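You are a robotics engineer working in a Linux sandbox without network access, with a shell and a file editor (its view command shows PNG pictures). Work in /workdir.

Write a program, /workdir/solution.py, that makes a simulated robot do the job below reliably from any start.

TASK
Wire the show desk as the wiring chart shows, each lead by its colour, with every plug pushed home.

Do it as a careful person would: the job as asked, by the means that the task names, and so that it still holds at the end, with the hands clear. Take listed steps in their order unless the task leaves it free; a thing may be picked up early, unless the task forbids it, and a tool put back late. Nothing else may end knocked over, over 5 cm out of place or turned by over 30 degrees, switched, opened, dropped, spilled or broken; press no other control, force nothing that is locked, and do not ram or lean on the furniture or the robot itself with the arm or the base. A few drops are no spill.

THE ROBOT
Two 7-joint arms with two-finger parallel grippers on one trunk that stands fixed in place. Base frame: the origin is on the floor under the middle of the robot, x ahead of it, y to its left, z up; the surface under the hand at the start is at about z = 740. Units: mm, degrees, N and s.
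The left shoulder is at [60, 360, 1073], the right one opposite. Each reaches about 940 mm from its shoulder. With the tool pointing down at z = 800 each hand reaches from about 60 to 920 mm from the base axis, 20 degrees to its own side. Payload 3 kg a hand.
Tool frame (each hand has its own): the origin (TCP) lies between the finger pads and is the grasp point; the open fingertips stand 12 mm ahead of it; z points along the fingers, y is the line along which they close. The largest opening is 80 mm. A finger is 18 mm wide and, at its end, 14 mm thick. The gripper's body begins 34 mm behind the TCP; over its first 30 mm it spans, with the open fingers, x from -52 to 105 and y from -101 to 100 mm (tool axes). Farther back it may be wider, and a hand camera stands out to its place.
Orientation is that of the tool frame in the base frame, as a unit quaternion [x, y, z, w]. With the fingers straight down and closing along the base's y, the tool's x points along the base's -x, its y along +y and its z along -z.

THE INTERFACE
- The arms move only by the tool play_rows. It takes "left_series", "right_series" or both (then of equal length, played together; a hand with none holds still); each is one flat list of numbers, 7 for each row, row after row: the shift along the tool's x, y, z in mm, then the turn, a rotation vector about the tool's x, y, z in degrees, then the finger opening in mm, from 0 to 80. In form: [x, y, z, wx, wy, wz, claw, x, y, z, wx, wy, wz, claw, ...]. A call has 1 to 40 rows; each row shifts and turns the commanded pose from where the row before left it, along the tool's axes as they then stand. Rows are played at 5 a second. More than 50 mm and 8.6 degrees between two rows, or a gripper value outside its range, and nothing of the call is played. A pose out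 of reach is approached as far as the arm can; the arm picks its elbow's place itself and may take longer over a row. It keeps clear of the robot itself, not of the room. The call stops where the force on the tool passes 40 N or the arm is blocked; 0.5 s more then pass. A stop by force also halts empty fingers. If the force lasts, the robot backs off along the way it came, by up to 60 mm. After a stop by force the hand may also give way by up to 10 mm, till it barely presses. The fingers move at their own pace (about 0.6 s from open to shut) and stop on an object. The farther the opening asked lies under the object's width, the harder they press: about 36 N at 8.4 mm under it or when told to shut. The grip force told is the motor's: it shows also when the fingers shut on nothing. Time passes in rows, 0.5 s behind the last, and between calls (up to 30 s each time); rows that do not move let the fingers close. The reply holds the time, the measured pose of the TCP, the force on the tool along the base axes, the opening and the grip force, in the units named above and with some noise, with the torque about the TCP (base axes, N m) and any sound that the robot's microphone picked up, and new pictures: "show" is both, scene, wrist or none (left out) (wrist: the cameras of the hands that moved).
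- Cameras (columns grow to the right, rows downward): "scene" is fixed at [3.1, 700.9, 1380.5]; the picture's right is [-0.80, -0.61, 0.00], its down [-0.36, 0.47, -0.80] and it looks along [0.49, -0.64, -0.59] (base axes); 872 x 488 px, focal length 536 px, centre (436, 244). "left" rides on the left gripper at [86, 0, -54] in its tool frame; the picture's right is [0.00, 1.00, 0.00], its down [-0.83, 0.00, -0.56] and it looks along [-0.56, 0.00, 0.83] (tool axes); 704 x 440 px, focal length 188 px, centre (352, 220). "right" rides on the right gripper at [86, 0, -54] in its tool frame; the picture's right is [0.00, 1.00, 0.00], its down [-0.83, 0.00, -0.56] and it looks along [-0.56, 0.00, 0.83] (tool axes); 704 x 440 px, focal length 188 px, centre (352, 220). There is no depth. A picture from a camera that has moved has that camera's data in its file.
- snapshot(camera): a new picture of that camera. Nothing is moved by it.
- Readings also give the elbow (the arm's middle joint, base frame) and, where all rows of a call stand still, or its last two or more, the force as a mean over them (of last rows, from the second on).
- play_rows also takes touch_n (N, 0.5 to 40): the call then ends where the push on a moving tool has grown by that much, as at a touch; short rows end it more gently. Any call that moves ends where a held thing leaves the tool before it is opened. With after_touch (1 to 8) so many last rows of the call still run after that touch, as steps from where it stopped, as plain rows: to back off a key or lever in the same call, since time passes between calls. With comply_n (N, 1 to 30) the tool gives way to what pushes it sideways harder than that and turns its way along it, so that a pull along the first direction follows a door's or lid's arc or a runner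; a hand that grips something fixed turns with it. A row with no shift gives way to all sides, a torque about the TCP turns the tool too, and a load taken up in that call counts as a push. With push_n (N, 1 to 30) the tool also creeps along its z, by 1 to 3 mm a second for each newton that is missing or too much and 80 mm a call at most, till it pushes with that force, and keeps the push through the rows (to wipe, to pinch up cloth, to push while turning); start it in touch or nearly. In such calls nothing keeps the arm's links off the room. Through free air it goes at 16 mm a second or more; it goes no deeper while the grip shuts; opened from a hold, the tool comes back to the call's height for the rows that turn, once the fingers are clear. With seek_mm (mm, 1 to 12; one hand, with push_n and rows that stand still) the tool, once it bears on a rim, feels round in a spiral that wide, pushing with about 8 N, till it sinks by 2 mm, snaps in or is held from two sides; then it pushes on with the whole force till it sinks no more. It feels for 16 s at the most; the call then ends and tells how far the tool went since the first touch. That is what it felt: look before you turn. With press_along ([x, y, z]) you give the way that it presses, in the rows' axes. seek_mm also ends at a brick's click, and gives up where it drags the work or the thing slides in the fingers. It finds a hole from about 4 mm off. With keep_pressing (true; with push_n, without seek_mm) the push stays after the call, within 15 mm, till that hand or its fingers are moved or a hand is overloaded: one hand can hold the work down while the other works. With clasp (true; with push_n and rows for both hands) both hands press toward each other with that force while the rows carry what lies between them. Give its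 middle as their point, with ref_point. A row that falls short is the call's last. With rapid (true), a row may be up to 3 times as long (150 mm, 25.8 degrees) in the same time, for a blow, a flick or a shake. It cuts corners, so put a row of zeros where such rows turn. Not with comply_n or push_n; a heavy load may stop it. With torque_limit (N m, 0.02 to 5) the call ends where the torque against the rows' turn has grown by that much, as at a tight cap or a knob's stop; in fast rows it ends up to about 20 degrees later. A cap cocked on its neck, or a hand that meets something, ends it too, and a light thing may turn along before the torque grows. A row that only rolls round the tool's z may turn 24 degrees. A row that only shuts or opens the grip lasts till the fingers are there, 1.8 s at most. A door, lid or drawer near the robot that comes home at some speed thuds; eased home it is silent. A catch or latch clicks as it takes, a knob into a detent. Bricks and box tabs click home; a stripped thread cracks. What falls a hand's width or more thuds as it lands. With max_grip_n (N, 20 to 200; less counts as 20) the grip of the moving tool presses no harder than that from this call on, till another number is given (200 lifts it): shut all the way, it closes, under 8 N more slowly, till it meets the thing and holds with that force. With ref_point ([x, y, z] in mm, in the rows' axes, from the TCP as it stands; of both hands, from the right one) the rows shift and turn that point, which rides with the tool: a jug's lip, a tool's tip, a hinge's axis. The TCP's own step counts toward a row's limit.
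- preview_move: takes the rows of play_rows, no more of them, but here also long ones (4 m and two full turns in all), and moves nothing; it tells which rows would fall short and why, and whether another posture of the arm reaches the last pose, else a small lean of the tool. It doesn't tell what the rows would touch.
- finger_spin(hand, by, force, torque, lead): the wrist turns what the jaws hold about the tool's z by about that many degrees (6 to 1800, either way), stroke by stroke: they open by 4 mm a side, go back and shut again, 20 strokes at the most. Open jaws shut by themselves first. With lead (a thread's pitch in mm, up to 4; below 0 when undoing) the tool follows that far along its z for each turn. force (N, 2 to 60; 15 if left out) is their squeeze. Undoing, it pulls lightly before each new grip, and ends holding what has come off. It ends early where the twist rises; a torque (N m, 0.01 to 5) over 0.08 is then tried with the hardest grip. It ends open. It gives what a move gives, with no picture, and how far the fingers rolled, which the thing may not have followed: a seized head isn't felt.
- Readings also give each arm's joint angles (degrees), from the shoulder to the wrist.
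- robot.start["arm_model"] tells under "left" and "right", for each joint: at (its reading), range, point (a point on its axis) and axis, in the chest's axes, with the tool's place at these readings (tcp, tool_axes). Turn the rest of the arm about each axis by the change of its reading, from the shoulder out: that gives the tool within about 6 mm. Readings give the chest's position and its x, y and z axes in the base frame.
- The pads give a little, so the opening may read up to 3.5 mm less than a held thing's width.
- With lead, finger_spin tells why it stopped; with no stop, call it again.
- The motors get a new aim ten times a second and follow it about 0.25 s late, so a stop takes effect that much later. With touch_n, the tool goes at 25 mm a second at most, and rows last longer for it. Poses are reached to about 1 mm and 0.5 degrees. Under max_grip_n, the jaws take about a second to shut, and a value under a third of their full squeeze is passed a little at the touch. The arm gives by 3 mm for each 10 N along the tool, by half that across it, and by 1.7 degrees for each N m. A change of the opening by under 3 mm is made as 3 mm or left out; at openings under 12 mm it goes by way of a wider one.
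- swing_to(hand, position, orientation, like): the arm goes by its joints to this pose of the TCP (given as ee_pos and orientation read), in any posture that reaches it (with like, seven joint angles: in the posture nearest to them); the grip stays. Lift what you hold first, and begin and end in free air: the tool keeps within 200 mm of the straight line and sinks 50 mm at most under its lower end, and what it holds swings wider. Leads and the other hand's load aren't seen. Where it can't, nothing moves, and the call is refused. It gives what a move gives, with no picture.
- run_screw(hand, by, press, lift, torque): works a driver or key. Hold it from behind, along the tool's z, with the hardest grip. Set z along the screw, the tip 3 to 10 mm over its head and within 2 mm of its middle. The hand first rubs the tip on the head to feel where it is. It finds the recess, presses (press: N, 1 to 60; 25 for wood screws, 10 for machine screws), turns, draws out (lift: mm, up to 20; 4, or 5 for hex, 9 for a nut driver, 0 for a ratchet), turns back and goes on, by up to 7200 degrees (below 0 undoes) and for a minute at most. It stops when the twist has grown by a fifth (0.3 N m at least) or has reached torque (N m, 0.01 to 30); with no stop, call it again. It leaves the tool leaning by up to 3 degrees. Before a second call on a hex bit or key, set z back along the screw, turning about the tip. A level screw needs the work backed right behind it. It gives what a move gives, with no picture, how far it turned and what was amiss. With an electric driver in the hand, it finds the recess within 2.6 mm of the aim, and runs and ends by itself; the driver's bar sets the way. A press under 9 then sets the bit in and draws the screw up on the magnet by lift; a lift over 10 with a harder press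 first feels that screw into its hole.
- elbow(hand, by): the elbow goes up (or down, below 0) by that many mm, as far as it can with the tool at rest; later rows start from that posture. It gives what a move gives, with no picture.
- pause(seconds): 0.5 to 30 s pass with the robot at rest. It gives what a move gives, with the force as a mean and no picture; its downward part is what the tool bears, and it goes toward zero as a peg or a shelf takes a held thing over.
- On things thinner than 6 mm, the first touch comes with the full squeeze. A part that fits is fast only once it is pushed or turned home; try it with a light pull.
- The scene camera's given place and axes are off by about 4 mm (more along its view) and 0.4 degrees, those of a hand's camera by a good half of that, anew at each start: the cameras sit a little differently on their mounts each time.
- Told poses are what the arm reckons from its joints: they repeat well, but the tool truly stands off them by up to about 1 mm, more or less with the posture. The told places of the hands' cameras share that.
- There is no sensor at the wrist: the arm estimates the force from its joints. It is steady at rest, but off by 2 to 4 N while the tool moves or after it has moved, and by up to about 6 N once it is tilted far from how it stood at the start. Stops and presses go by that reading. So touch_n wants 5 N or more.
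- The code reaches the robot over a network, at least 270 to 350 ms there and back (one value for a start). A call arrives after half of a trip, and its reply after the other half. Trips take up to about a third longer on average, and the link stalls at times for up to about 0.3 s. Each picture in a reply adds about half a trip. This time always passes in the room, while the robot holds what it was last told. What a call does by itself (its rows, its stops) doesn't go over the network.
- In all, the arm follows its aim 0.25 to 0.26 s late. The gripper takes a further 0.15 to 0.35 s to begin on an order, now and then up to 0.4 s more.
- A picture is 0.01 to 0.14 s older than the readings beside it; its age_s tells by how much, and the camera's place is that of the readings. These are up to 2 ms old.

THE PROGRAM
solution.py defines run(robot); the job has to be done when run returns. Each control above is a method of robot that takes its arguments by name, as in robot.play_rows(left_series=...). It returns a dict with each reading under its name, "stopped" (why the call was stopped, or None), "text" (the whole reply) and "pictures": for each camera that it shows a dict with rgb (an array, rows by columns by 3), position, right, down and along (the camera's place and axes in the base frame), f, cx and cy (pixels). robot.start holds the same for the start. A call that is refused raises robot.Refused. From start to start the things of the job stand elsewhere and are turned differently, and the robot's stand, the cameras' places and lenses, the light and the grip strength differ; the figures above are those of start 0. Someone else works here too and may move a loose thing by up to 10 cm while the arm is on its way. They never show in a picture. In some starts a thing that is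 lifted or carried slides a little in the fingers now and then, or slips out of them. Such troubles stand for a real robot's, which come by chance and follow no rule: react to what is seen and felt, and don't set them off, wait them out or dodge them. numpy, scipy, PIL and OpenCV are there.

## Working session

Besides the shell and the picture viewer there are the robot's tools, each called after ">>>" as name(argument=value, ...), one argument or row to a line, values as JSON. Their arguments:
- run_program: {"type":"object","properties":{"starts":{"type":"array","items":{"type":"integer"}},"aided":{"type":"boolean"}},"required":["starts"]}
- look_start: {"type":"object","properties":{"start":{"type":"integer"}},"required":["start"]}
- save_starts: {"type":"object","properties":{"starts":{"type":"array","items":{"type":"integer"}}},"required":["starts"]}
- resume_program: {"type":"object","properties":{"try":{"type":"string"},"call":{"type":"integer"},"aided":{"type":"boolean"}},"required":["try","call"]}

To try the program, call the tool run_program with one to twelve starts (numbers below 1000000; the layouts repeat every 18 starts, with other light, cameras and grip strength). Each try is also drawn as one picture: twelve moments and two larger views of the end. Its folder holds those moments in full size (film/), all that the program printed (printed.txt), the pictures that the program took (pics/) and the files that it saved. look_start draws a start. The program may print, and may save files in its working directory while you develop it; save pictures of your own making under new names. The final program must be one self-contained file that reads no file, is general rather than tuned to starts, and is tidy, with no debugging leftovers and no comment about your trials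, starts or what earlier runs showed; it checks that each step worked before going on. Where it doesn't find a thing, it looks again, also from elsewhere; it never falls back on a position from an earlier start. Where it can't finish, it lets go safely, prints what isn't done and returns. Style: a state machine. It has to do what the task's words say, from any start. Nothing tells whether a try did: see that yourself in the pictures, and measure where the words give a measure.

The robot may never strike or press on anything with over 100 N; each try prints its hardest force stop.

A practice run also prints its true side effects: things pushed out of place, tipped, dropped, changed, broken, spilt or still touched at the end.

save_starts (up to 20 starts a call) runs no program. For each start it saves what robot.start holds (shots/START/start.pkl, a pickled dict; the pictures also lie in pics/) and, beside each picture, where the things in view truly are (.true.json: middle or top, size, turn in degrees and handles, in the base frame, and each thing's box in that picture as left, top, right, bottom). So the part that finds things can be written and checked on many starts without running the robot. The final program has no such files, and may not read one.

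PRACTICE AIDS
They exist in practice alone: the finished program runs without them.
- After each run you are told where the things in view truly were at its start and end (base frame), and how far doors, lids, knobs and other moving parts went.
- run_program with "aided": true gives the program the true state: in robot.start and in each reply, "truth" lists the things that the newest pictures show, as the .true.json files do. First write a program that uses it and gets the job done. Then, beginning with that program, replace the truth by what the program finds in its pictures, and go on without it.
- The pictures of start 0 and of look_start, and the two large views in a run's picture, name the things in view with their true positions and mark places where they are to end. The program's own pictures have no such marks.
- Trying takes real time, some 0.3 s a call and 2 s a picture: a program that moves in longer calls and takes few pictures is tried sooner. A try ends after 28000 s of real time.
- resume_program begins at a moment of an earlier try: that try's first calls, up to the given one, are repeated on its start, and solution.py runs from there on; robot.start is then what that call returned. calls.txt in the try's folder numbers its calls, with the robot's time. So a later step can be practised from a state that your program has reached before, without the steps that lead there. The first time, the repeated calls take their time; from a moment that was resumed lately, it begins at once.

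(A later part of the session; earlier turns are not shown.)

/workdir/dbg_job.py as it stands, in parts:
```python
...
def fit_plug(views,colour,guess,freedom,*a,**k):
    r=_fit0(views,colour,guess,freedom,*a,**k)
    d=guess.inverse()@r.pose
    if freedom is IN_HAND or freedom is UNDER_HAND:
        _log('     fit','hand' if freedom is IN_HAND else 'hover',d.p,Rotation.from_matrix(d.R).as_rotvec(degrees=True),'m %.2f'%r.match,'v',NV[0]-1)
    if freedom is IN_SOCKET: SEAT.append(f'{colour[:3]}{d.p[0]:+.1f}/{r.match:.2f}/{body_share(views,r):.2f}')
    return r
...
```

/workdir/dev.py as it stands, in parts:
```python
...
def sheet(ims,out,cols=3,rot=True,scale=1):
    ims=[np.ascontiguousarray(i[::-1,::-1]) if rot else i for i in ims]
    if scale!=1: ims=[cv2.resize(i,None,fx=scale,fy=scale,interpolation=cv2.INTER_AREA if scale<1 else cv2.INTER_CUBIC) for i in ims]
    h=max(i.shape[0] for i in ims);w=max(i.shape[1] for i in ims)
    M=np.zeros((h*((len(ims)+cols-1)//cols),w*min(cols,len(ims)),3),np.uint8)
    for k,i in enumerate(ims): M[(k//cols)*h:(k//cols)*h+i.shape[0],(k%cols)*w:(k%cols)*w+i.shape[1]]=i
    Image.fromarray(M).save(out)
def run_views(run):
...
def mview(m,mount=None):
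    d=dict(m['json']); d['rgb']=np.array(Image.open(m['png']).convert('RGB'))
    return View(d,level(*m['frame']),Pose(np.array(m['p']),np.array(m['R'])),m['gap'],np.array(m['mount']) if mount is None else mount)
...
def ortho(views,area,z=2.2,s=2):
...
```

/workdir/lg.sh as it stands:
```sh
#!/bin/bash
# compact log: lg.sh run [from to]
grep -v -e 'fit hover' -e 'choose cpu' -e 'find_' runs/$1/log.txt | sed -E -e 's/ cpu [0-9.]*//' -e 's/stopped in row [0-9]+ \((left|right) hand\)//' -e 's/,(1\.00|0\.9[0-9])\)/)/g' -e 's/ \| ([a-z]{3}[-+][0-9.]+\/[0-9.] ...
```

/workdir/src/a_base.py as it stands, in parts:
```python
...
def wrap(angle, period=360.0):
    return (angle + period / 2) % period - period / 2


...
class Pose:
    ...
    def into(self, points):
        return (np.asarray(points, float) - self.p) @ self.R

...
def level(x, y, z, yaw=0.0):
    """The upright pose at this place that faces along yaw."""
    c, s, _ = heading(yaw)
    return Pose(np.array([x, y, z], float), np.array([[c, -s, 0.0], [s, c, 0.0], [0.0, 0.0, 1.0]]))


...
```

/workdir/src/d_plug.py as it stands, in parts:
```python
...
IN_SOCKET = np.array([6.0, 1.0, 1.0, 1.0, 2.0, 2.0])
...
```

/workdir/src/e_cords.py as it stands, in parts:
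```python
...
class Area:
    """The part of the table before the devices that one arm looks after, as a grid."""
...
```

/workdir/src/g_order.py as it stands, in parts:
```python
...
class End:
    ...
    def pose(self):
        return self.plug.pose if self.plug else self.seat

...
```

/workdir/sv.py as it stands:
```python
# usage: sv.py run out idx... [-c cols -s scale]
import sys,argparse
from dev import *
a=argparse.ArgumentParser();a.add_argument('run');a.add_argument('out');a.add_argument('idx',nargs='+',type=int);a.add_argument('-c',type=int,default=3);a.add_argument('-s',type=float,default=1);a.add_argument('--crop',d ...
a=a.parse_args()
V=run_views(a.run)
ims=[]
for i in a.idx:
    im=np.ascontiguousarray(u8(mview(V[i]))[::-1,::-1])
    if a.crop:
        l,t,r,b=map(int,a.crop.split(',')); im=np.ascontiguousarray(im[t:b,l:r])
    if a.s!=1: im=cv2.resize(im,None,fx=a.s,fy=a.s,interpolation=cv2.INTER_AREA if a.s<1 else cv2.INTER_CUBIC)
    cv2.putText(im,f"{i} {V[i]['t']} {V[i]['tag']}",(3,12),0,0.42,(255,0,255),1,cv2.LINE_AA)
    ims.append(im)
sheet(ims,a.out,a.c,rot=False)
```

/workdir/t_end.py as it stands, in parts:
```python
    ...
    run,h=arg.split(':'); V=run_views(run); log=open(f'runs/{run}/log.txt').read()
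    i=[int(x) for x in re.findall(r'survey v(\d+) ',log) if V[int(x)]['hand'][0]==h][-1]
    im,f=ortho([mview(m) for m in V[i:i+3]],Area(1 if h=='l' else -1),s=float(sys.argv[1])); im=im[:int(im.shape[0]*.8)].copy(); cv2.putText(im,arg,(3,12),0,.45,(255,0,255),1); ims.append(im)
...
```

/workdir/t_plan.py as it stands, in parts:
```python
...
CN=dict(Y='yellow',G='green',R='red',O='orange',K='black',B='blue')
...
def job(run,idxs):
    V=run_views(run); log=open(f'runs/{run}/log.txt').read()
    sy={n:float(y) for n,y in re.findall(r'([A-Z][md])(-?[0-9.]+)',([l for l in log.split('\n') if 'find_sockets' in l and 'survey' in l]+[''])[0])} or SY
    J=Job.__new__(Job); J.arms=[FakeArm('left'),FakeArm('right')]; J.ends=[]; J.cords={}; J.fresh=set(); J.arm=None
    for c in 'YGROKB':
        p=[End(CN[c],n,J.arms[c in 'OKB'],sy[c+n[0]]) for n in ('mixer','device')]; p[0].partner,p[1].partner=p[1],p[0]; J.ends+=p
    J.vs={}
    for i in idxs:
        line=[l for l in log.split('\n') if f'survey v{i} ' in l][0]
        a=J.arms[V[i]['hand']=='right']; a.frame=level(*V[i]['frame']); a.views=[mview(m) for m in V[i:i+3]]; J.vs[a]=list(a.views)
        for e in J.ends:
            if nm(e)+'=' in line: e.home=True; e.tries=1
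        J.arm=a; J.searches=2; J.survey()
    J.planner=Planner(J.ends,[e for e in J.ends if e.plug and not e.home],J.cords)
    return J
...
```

```bash
cd /workdir && cut -c1-220 runs/016_start33/log.txt; ./lg.sh 015_start30 415 830 | cut -c1-190
```

```text
310.4 _restore -> _exp
truth [([628.0, 295.0, 773.0], -84.0), ([630.0, 40.0, 772.0], -90.0)] ['yel-0.1/1.00/1.00', 'yel-1.5/1.00/1.00', 'gre-0.2/0.96/1.00', 'red+0.4/1.00/1.00', 'red+0.4/1.00/1.00']
[-1.5 -0.9 -0.1] 4.929004174381051
take True 20.5 [-1.0, 1.1, 2.2] [([628.0, 297.0, 773.0], -90.0), ([630.0, 40.0, 772.0], -90.0)]
     ! short 335.9 [-15.2 387.4  38.1] [3.  0.7]
pushed [-15.2 387.4  38.1] [-25.9, 0.8, 7.5] [([630.0, 297.0, 772.0], -90.0), ([630.0, 40.0, 772.0], -90.0)]
     ! short 339.7 [ -7.1 387.9  91.2] [8.2 0.6]
truth [([630.0, 297.0, 772.0], -90.0), ([630.0, 40.0, 772.0], -91.0)]
take True 20.2 [-0.6, 0.7, 1.3] [([630.0, 297.0, 772.0], -90.0), ([630.0, 40.0, 772.0], -91.0)]
pull 1 [-17.5 387.4  39.3] [2.4, 1.3, 1.3] [([630.0, 297.0, 772.0], -90.0), ([630.0, 40.0, 772.0], -91.0)]
pull 2 [-17.6 387.4  39.2] [6.4, 0.2, 1.3] [([630.0, 297.0, 772.0], -90.0), ([630.0, 40.0, 772.0], -91.0)]
     ! short 368.8 [-17.6 387.4  39.2] [3.2 0.2]
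pull 3 [-17.6 387.4  39.2] [9.1, 0.6, 1.3] [([630.0, 297.0, 772.0], -90.0), ([630.0, 40.0, 772.0], -91.0)]
pull 4 [-19.  387.3  39.2] [8.4, 0.6, 1.3] [([629.0, 297.0, 772.0], -90.0), ([630.0, 40.0, 772.0], -91.0)]
pull 5 [-19.  387.3  39.2] [9.6, 0.7, 1.2] [([629.0, 297.0, 772.0], -90.0), ([630.0, 40.0, 772.0], -91.0)]
pull 6 [-20.7 387.4  39. ] [9.3, 0.4, 1.2] [([627.0, 297.0, 772.0], -90.0), ([630.0, 40.0, 772.0], -91.0)]
pull 7 [-22.6 387.4  39.2] [7.0, 1.1, 0.9] [([625.0, 297.0, 772.0], -90.0), ([630.0, 40.0, 772.0], -91.0)]
     ! 378.2 [-25.7 387.   39. ] F [1.7, 0.6, 3.2] gap 20.2 ['heard: pop']
pull 8 [-25.7 387.   39. ] [1.7, 0.6, 3.2] [([622.0, 297.0, 772.0], -90.0), ([630.0, 40.0, 772.0], -91.0)]
pull 9 [-26.9 387.5  38.9] [0.3, 0.1, 0.4] [([621.0, 298.0, 772.0], -90.0), ([630.0, 40.0, 772.0], -91.0)]
380.0 _exp -> None
END ['Gd', 'Om', 'Od', 'Km', 'Kd', 'Bm', 'Bd']
415.6 survey v56 Om= Od(-116,-199,6.3,-32) Km(-125,-47,5.4,4) Kd? Bm(-166,-248,6.5,-73,0.86) Bd(-209,-294,5.8,-66) -> survey
428.0 survey v59 Om= Od(-116,-199,6.1,-32,0.89) Km(-123,8,3.6,31,0.70) Kd(-126,-47,5.5,4) Bm(-166,-248,8.1,-74,0.84) Bd(-209,-294,5.2,-66)
428.0 choose Od try1 at [-118.6 -197.9 14.3] yaw -32 tilt 8 gap 26 cost 0.00 | Km:X
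 ! 438.6 [-119. -198.7 14.1] F [1.4, -1.6, 0.3] gap 26.3 [': the force on the tool passed its limit at 40 N (the readings are from after the stop); ']
440.3 pick tcp [-119. -198.8 14.1] yaw -32.1 tilt 7.8 gap 16.0
 fit hand [ 0.2 0.4 -0.3] [-0.2 2. 0.5] m 0.96 v 63
 ! 454.5 [ -17.2 -167.3 40.5] F [-2.4, -1.8, 0.4] gap 16.0 ['the right : [7.4, 0.4, 0.6]', 'heard: snap', ': sank; ']
454.5 push tcp [ -17.2 -167.3 40.5] yaw -0.0 tilt 7.7 gap 16.0 standoff 0.2
470.1 survey v64 Om= Od= Km(-132,13,5.6,6,0.79) Kd(-126,-48,5.8,4) Bm(-153,-283,7.1,-83,0.88) Bd(-209,-293,6.1,-72)
470.1 choose Kd try1 at [-128.8 -47.7 14.3] yaw 4 tilt 8 gap 22 cost 0.00 | Km:X
483.1 pick tcp [-129. -48.9 14.6] yaw 4.1 tilt 7.9 gap 11.5
 fit hand [0.1 0.1 1.2] [-0. 2.6 -0.2] m 0.87 v 68
 ! 498.9 [ -17.6 -257.4 39.8] F [-1.3, -2.7, -0.8] gap 11.5 ['the right : [7.3, 0.0, 1.1]', 'heard: snap', ': sank; ']
498.9 push tcp [ -17.6 -257.4 39.8] yaw 0.1 tilt 7.8 gap 11.5 standoff 0.2
514.1 survey v69 Om= Od= Km(-70,62,5.9,57) Kd= Bm(-148,-287,6.7,-89,0.88) Bd(-209,-293,6.0,-82,0.88)
514.1 choose Km try1 at [-93.6 25.4 14.3] yaw 39 tilt 8 gap 19 cost 1.30 TUG to [-203.5 30.3 21.3] | Km:X -> tug
 ! short 524.9 [-93. 25.4 17.1] [3.3 0.4]
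532.0 tug tcp [-204.6 30.5 14.5] yaw -15.4 tilt 7.6 gap 2.9
 ! short 535.3 [-204.3 30.1 86.9] [3.2 0.5]
548.9 survey v72 Om= Od= Km(-149,60,8.2,44) Kd= Bm(-148,-288,6.6,-89,0.89) Bd(-209,-294,5.9,-83)
548.9 choose Km try2 at [-151. 57.9 14.9] yaw 44 tilt 8 gap 22 cost 0.00
561.7 pick tcp [-150.9 57.4 15. ] yaw 44.1 tilt 7.9 gap 11.5
 fit hand [-0. 0. -0.8] [0. 0.9 0. ] m 0.49 v 76
 ! 576.5 [-18.6 -13.9 40.2] F [-1.2, -2.8, 1.4] gap 11.5 ['the right : [7.2, 0.0, 1.2]', 'heard: snap', ': sank; ']
576.5 push tcp [-18.6 -13.9 40.2] yaw -0.1 tilt 6.7 gap 11.5 standoff 1.4
591.2 survey v77 Om= Od= Km= Kd= Bm(-148,-288,6.6,-90,0.89) Bd(-209,-293,6.0,-83,0.88)
591.2 choose Bd try1 at [-209. -290.4 14.3] yaw -83 tilt 8 gap 30 cost 0.00
603.1 pick tcp [-208.7 -291. 14.3] yaw -82.8 tilt 8.0 gap 20.2
 fit hand [ 0.6 -0.1 0.3] [-0.4 3.9 -1.4] m 0.96 v 81
 ! 620.2 [ -16.6 -347.4 40.4] F [-0.1, -2.5, -0.6] gap 20.2 ['the right : [7.2, -0.2, 0.6]', 'heard: snap', ': sank; ']
620.2 push tcp [ -16.6 -347.4 40.4] yaw 0.6 tilt 7.5 gap 20.2 standoff -0.1
635.2 survey v82 Om= Od= Km= Kd= Bm(-113,-301,6.7,-99,0.80) Bd=
635.2 choose Bm try1 at [-112.2 -298.5 14.3] yaw -93 tilt 8 gap 32 cost 0.10 | Bm:0.1
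646.9 pick tcp [-112.7 -299. 14.1] yaw -92.6 tilt 7.9 gap 20.3
 fit hand [ 0.2 0.1 -0.7] [-0.8 -0.6 1.4] m 0.78 v 86
 ! 662.9 [-16.3 -90.1 40.5] F [-1.1, -1.6, 0.8] gap 20.2 ['the right : [6.7, -0.1, 0.6]', 'heard: snap', ': sank; ']
662.9 push tcp [-16.3 -90.1 40.5] yaw -0.7 tilt 7.2 gap 20.2 standoff -0.2
 ! short 668.3 [-44.8 -82.2 152.9] [14.1 0.9]
 ! short 670.1 [-45.6 -58. 167.5] [14.2 0.9]
678.1 survey v87 Om= Od= Km= Kd= Bm= Bd(-18,-341,34.1,-17)
678.1 choose Bd try2 at [ -24.6 -339.3 41.2] yaw -17 tilt 8 gap 30 cost 0.10 | Bd:0.1
687.2 pick tcp [ -24.1 -339.4 41.8] yaw -17.5 tilt 8.0 gap 20.3 -> push
 ! 695.0 [ -23.5 -339. 42.8] F [-0.6, -1.9, 0.2] gap 20.3 ['the right : [0.5, 0.3, 0.9]', ': sank; ']
 ! short 696.2 [ -23.2 -338.9 42.8] [10.4 1. ]
 ! short 697.4 [ -23.4 -339.1 42.4] [11.3 1. ]
697.4 push tcp [ -23.4 -339.1 42.4] yaw -18.7 tilt 5.9 gap 20.2 standoff 3.6
 ! 698.9 [ -31.5 -336.3 75.1] F [0.8, -1.5, -1.1] gap 20.3 ['heard: pop']
 fit hand [ 0.2 -0.2 -1.4] [-4. 5.1 0.4] m 0.84 v 91
 ! 717.0 [ -26.4 -347.1 41.7] F [3.7, -2.1, -3.4] gap 20.3 ['the right : [1.7, 0.8, 1.7]', ': sank; ']
 ! short 718.4 [ -24.1 -347.5 41.5] [9.6 0.9]
 ! short 719.6 [ -23.5 -347.5 40.6] [12.9 0.8]
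719.6 push tcp [ -23.5 -347.5 40.6] yaw -1.2 tilt 13.7 gap 20.3 standoff 2.0
 ! short 721.0 [ -36. -347.1 75.8] [4.6 0.3]
 fit hand [ 0.3 0.4 -3. ] [ 0.1 -2.6 -1.2] m 0.18 v 92
723.2 carry -> lay_down
 ! 729.2 [-127.5 -347.6 23.4] F [0.2, -1.8, 0.3] gap 19.6 [": TOUCH
729.2 lay_down tcp [-127.5 -347.6 23.4] yaw -0.2 tilt 17.0 gap 19.6
743.7 survey v93 Om= Od= Km= Kd= Bm= Bd(-116,-347,5.7,-1)
743.7 choose Bd try3 at [-118.8 -346.9 14.3] yaw -1 tilt 8 gap 30 cost 0.00
754.9 pick tcp [-118.8 -346.1 14. ] yaw -1.4 tilt 7.9 gap 20.2
 fit hand [0.3 0. 0.1] [-0.6 2.3 0.9] m 0.91 v 97
 ! 782.2 [ -20.8 -347.2 39.8] F [-9.3, -3.5, -0.2] gap 20.2 ['the right : [2.6, 0.5, 0.1]']
 ! 783.4 [ -16.6 -347.1 39.9] F [-26.4, -3.3, 5.8] gap 20.2 ['heard: snap']
783.4 push tcp [ -16.6 -347.1 39.9] yaw -0.6 tilt 8.6 gap 20.2 standoff -0.8
 ! short 786.7 [ -8.5 -346.2 90.7] [8.2 1.2]
797.5 survey v98 Om= Od= Km= Kd= Bm= Bd=
813.5 survey v101 Ym= Yd= Gm= Gd= Rm= Rd=
818.1 finish -> None
END []
```

```bash
cd /workdir && cat > t_hook.py <<'E'
from t_plan import *
ims=[]
for arg in sys.argv[1:]:
    run,t=arg.split(':'); run='015_start'+run if '_' not in run else run; V=run_views(run); t=float(t)
    k=max(i for i,m in enumerate(V) if m['t']<=t+.01); hand=V[k]['hand']
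    i=max(int(x) for x in re.findall(r'survey v(\d+) ',open(f'runs/{run}/log.txt').read()) if int(x)<k and V[int(x)]['hand']==hand)
    im,f=ortho([mview(m) for m in V[i:i+3]],Area(1 if hand=='left' else -1),s=1.1); cv2.putText(im,arg,(3,12),0,.45,(255,0,255),1)
    h=[m for m in V[i:k] if 'pick' in m['tag']][-1]; cv2.circle(im,tuple(np.ravel(f(np.array([h['p']]))).astype(int).tolist()),16,(255,0,255),1)
    c=np.clip(mview(V[k]).rgb,0,255).astype(np.uint8)[40:40+im.shape[0],150:560]
    ims.append(np.hstack([im[:,60:],cv2.resize(c,(c.shape[1],im.shape[0]))]))
sheet(ims,'v/a.png',2,rot=False)
E
python3 t_hook.py 33:284.6 34:392.0 30:291.8 25:292.3 23:231.4 21:490.2 24:601.0 31:362
```

```text
Traceback (most recent call last):
  File "/workdir/t_hook.py", line 8, in <module>
    h=[m for m in V[i:k] if 'pick' in m['tag']][-1]; cv2.circle(im,tuple(np.ravel(f(np.array([h['p']]))).astype(int).tolist()),16,(255,0,255),1)
      ~~~~~~~~~~~~~~~~~~~~~~~~~~~~~~~~~~~~~~~~~^^^^
IndexError: list index out of range
```

View /workdir/v/a.png

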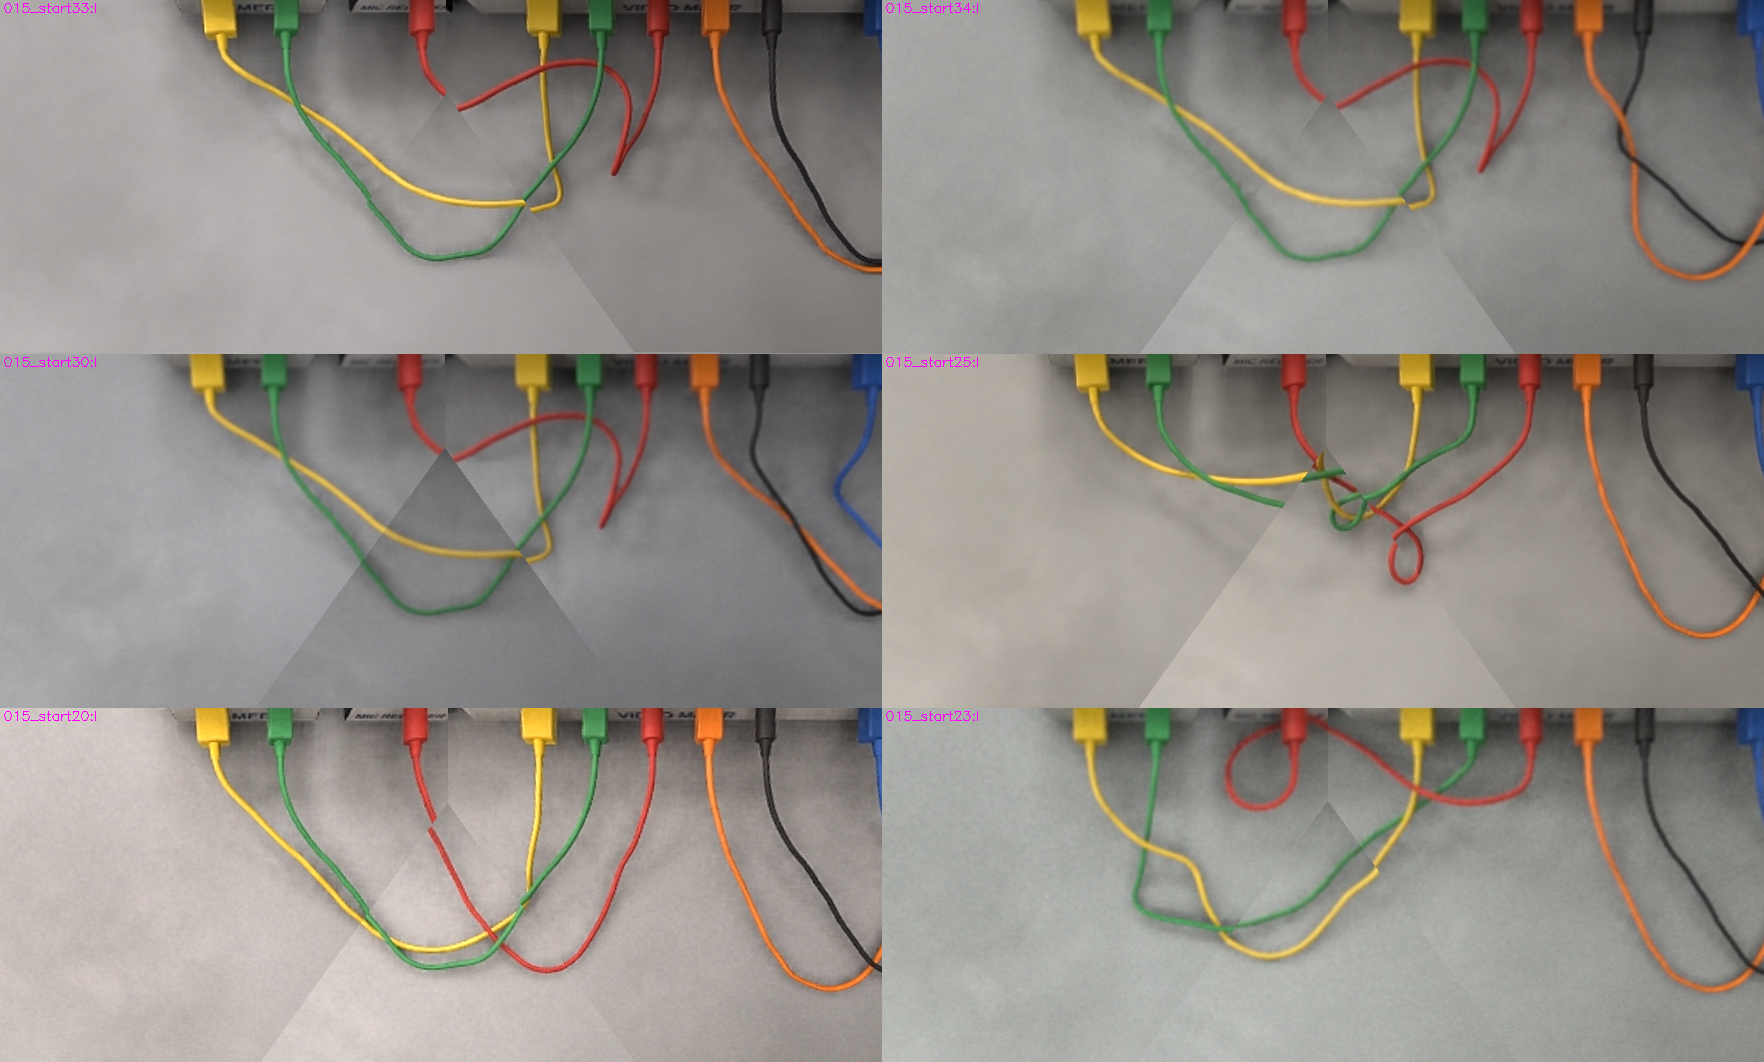

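```bash
cd /workdir && python3 t_hook.py 33:284.6 34:392.0 30:291.8 23:231.4 21:490.2 24:601.0 && python3 -c "
from PIL import Image
im=Image.open('v/a.png'); print(im.size); im.resize((im.width*3//4,im.height*3//4),Image.LANCZOS).save('v/b.png')"
```

```text
(2192, 1122)
```

View /workdir/v/b.png

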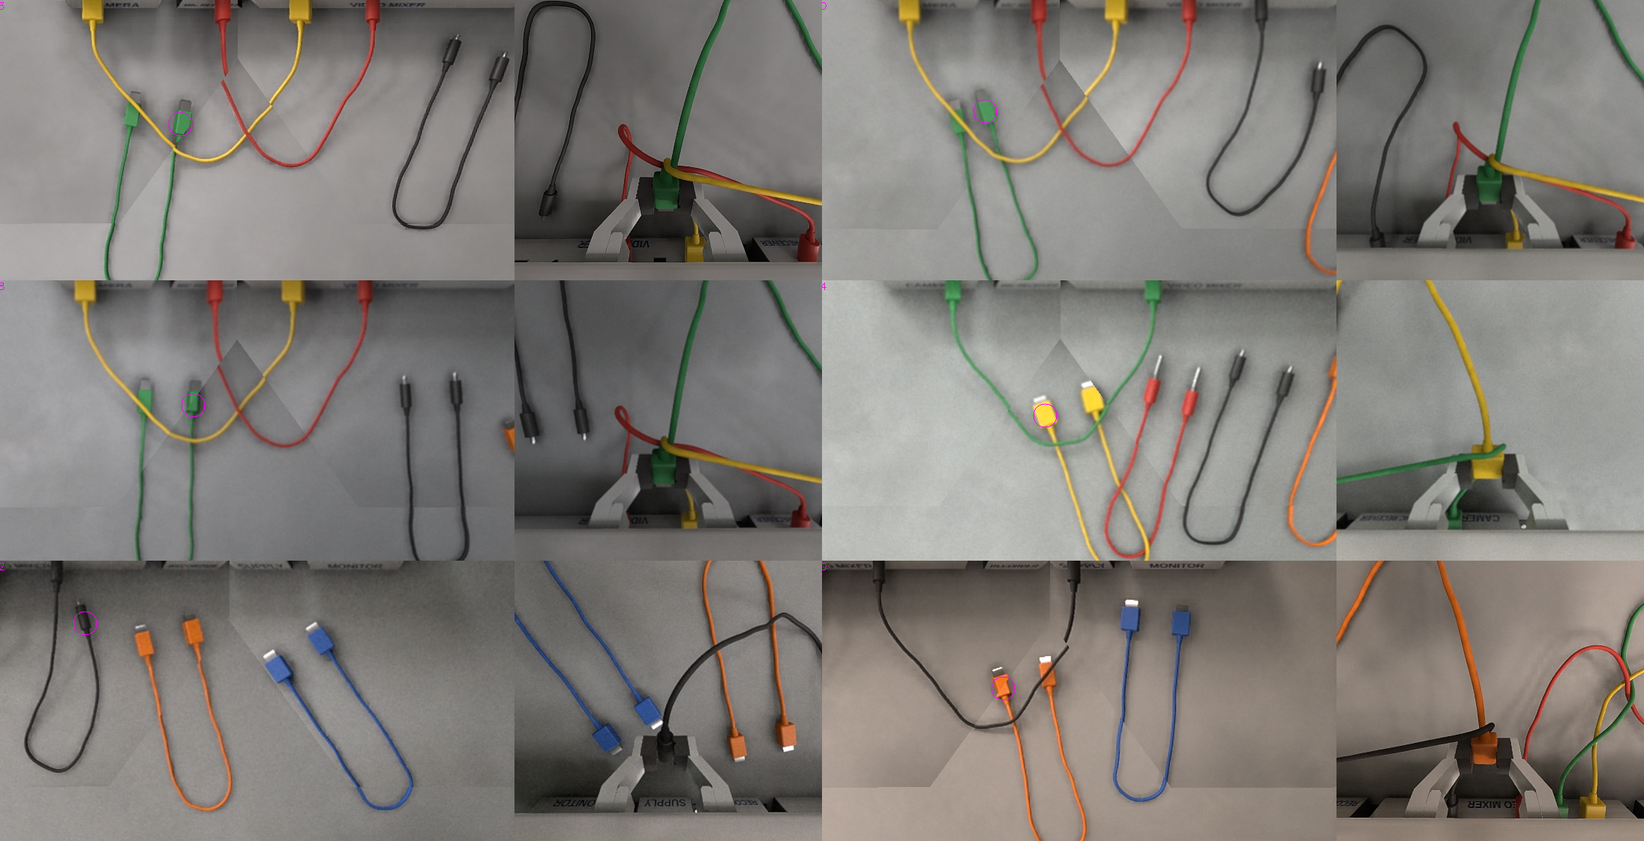

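```bash
cd /workdir && cat > t_seat.py <<'E'
from t_plan import *
import glob,pickle
rows=[]
for run in sorted(glob.glob('runs/'+sys.argv[1]+'_*')):
    run=run[5:]; V=run_views(run); log=open(f'runs/{run}/log.txt').read()
    sy={n:float(y) for n,y in re.findall(r'([A-Z][md])(-?[0-9.]+)',[l for l in log.split('\n') if 'find_sockets' in l and 'survey' in l][0])}
    for h in 'lr':
        i=[int(x) for x in re.findall(r'survey v(\d+) ',log) if V[int(x)]['hand'][0]==h][-1]
        vs=[mview(m) for m in V[i:i+3]]; fr=level(*V[i]['frame'])
        T=[t for m in V[i:i+3] for t in m['truth']]
        for n,y in sy.items():
            if (n[0] in 'OKB')!=(h=='r'): continue
            seat=level(-14,y,32); p=fit_plug(vs,CN[n[0]],seat,IN_SOCKET); d=p.pose.p-seat.p
            t=[t for t in T if np.linalg.norm(fr.into(t['centre'])-seat.p)<20 and CN[n[0]] in t['name']]
            rows.append((run,n,*d,p.pose.yaw,p.pose.pitch,p.match,wrap(t[0]['yaw']+90,180) if t else np.nan))
for n in sy:
    R=np.array([r[2:] for r in rows if r[1]==n]); ok=~(np.abs(R[:,6])>1.5)
    print(n,'dx %.2f..%.2f  dy %.1f..%.1f dz %.1f..%.1f yaw %.1f..%.1f pitch %.1f..%.1f match %.2f'%(*[f(R[ok,k]) for k in range(5) for f in (min,max)],R[:,5].min()),'| skewed',[tuple(r[[0,3,6]].round(1).tolist()) for r in R[~ok]])
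E
python3 t_seat.py 015; python3 sv.py 015_start30 v/a.png 85 86 87 88 -c 2 -s 1 2>&1 | tail -2
```

```text
Ym dx -0.43..0.30  dy -0.3..0.7 dz 0.1..1.4 yaw -1.7..0.4 pitch -1.7..0.9 match 0.99 | skewed []
Yd dx -0.02..0.67  dy -0.2..0.1 dz -0.2..0.8 yaw -1.3..-0.0 pitch -0.1..0.3 match 0.99 | skewed [(-0.4, 2.7, 4.0), (-0.2, 1.5, 3.0), (-0.6, 3.0, 5.0), (-0.9, 2.6, 5.0), (-1.6, 3.8, 6.0), (-1.5, 3.3, 5.0)]
Gm dx -0.01..0.62  dy 0.0..0.9 dz 0.0..1.2 yaw -3.1..-0.7 pitch -3.2..-1.2 match 1.00 | skewed [(-0.7, -2.7, -2.0)]
Gd dx -0.54..0.62  dy -0.3..0.5 dz -0.5..1.3 yaw -0.6..1.3 pitch -2.6..0.0 match 1.00 | skewed [(-0.2, -0.5, -2.0)]
Rm dx -0.11..0.83  dy -0.1..0.8 dz -0.3..0.8 yaw -0.5..0.1 pitch -1.0..-0.3 match 0.99 | skewed []
Rd dx -0.14..0.72  dy -0.4..0.6 dz -0.2..0.5 yaw -0.1..0.6 pitch -0.6..0.1 match 0.88 | skewed []
Om dx -1.18..-0.12  dy 0.2..1.6 dz -0.1..1.3 yaw -0.4..1.2 pitch -0.8..0.1 match 0.96 | skewed [(-1.0, 1.0, 2.0)]
Od dx -0.54..0.14  dy -0.1..1.0 dz 0.2..1.2 yaw -1.4..-0.1 pitch -1.7..-0.5 match 0.99 | skewed []
Km dx -0.28..0.50  dy -0.3..0.6 dz -1.1..0.9 yaw -0.2..2.0 pitch -0.6..1.2 match 0.72 | skewed [(-0.4, -0.8, -2.0), (-0.3, -1.3, -2.0)]
Kd dx -0.34..0.50  dy -0.0..1.1 dz -1.2..0.3 yaw -0.6..0.7 pitch -0.7..1.6 match 0.87 | skewed [(-0.3, -2.2, -3.0)]
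Bm dx -0.67..-0.06  dy -0.8..0.7 dz 0.1..1.4 yaw -0.3..1.3 pitch -1.4..0.1 match 1.00 | skewed []
Bd dx -0.80..0.68  dy -0.4..1.2 dz -1.5..0.3 yaw -2.8..0.2 pitch -2.0..-0.4 match 0.94 | skewed []
```

View /workdir/v/a.png

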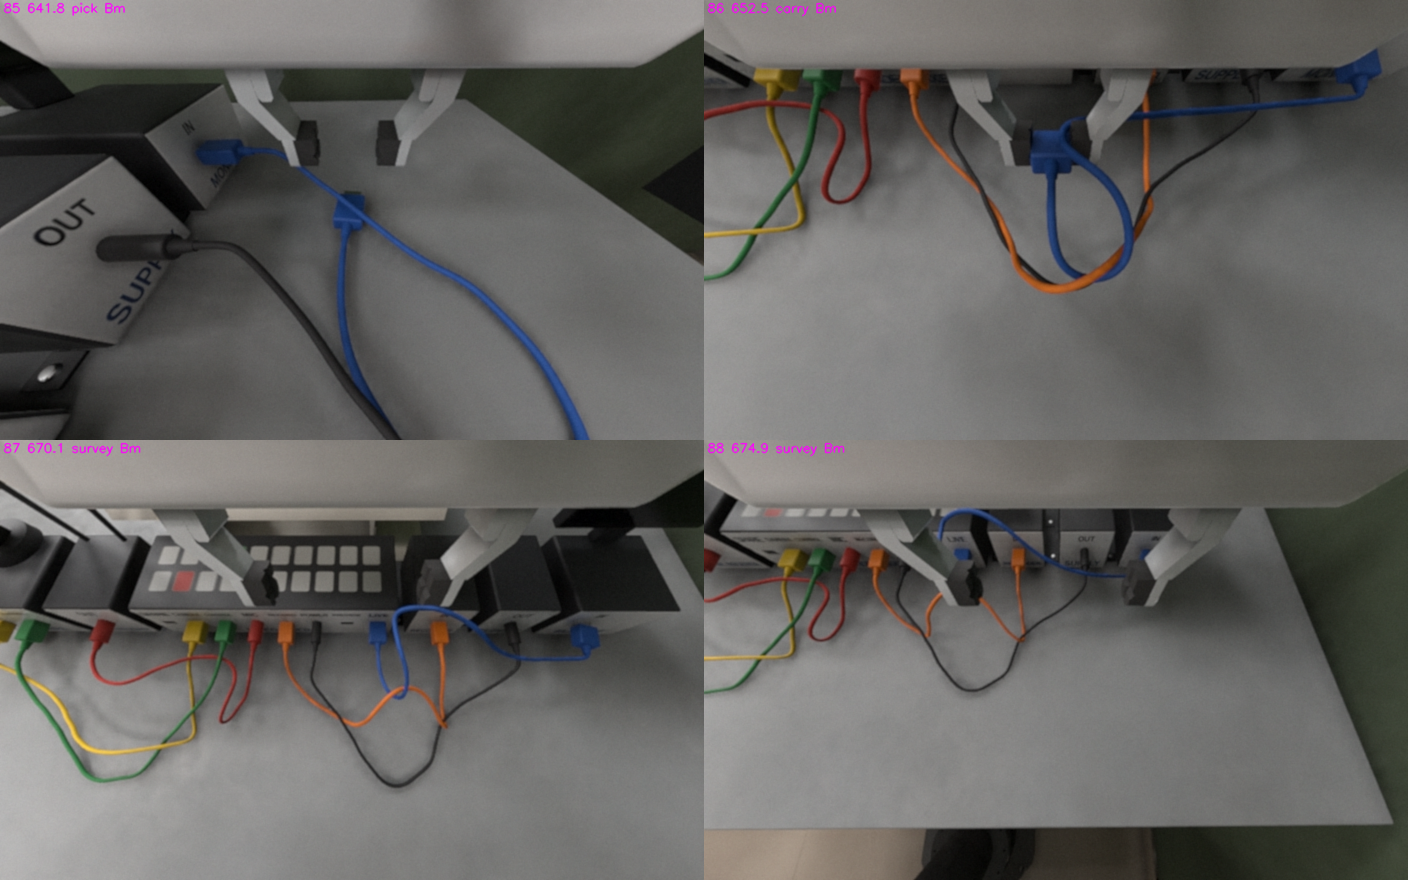

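```bash
cd /workdir && cat > t_seat2.py <<'E'
from t_plan import *
import glob,collections
D=collections.defaultdict(list)
for run in sorted(glob.glob('runs/'+sys.argv[1]+'_*')):
    run=run[5:]; V=run_views(run); log=open(f'runs/{run}/log.txt').read()
    sy={n:float(y) for n,y in re.findall(r'([A-Z][md])(-?[0-9.]+)',[l for l in log.split('\n') if 'find_sockets' in l and 'survey' in l][0])}
    first={}; said=set()
    for i,rest in re.findall(r'survey v(\d+) (.*)',log):
        i=int(i); names=re.findall(r'([A-Z][md])=',rest)
        if not names: continue
        vs=[mview(m) for m in V[i:i+3]]; fr=level(*V[i]['frame']); T=[t for m in V[i:i+3] for t in m['truth']]
        for n in names:
            seat=level(-14,sy[n],32); p=fit_plug(vs,CN[n[0]],seat,IN_SOCKET)
            t=[t for t in T if np.linalg.norm(fr.into(t['centre'])-seat.p)<20 and CN[n[0]] in t['name']]
            now=np.array([p.pose.p[0]+14,p.pose.yaw,p.pose.pitch,t[0]['centre'][0] if t else np.nan,wrap(t[0]['yaw']+90,180) if t else np.nan])
            if p.match<.7: print(run,i,n,'unclear',round(p.match,2)); continue
            d=now-first.setdefault(n,now); D[n[0]].append(d)
            if (d[0]<-.5 or abs(d[1])>1.5 or abs(d[2])>1.5) and n not in said: said.add(n); print(run,i,n,d.round(1),round(p.match,2))
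for c,d in D.items(): print(c,np.percentile(np.abs(d)[:,:3],[50,90,98],axis=0).round(2).tolist())
E
time python3 t_seat2.py 015
```

```text
015_start19 54 Bm [0.1 1.7 0.1 nan nan] 1.0
015_start20 50 Ym [ 0.  -0.6  1.5  0.  -1. ] 1.0
015_start20 65 Yd [-0.6  2.9  3.1 -1.   4. ] 1.0
015_start21 83 Kd [-0.2 -1.6 -0.4  0.  -2. ] 0.9
015_start22 38 Yd [0.  2.4 1.6 0.  2. ] 1.0
015_start22 71 Km unclear 0.69
015_start23 36 Gm [-0.2 -1.7 -1.   0.  -2. ] 0.99
015_start23 36 Gd [-0.4 -2.  -0.1  0.  -2. ] 1.0
015_start23 82 Bd [-0.1  1.3  1.7  nan  nan] 0.97
015_start23 109 Yd [-0.5  2.5 -0.3  0.   1. ] 0.92
015_start24 41 Ym [-0.1 -0.4  1.6  0.  -1. ] 0.99
015_start24 76 Kd [-0.4 -2.2  0.9 -1.  -3. ] 0.89
015_start24 81 Om [-0.1  2.  -0.3  0.   1. ] 0.97
015_start25 41 Ym [-0.1 -1.8  0.1  0.  -2. ] 0.99
015_start25 41 Yd [-1.   3.7 -1.8 -1.   5. ] 1.0
015_start25 57 Om [-0.8  0.9  0.4  0.   0. ] 1.0
015_start25 75 Bd [-0.5  1.5  2.7  nan  nan] 0.99
015_start25 80 Od [-0.1 -1.6  1.3  0.  -2. ] 1.0
015_start28 51 Kd [-0.   0.2 -1.7 -1.   0. ] 0.9
015_start28 54 Bd [-0.7  1.8  3.   nan  nan] 0.89
015_start30 33 Ym [-0.1 -0.5  2.9  0.   0. ] 0.99
015_start30 43 Yd [-1.3  3.  -1.4 -1.   5. ] 1.0
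015_start30 59 Om [-0.3 -2.1  1.4  0.   0. ] 0.95
015_start30 87 Km [-0.9 -1.7 -0.7  0.   0. ] 0.81
015_start31 71 Km [0.2 0.7 1.7 0.  0. ] 0.81
015_start31 90 Gm [-0.1 -1.7  0.2  0.  -1. ] 1.0
015_start33 43 Yd [-2.2  4.3 -1.9 -2.   6. ] 1.0
015_start33 76 Kd [-0.5 -0.1 -0.2  0.   0. ] 0.88
015_start34 39 Yd [0.  0.4 1.7 0.  1. ] 1.0
015_start34 54 Ym [-0.1  1.8 -1.3  0.   3. ] 0.99
015_start34 67 Km [0.  0.5 2.2 0.  0. ] 0.91
G [[0.13, 0.29, 0.25], [0.51, 1.94, 1.01], [0.78, 2.34, 1.39]]
B [[0.07, 0.21, 0.32], [0.24, 1.08, 1.25], [0.34, 1.83, 2.0]]
K [[0.08, 0.23, 0.35], [0.34, 0.92, 1.24], [0.51, 2.18, 1.82]]
O [[0.08, 0.31, 0.39], [0.29, 1.22, 1.24], [0.39, 2.07, 3.34]]
Y [[0.11, 0.35, 0.44], [0.47, 3.09, 1.71], [1.67, 4.18, 3.12]]
R [[0.07, 0.16, 0.1], [0.24, 0.55, 0.43], [0.33, 1.02, 0.61]]
real	2m21.320s
user	2m17.901s
sys	0m1.125s
```

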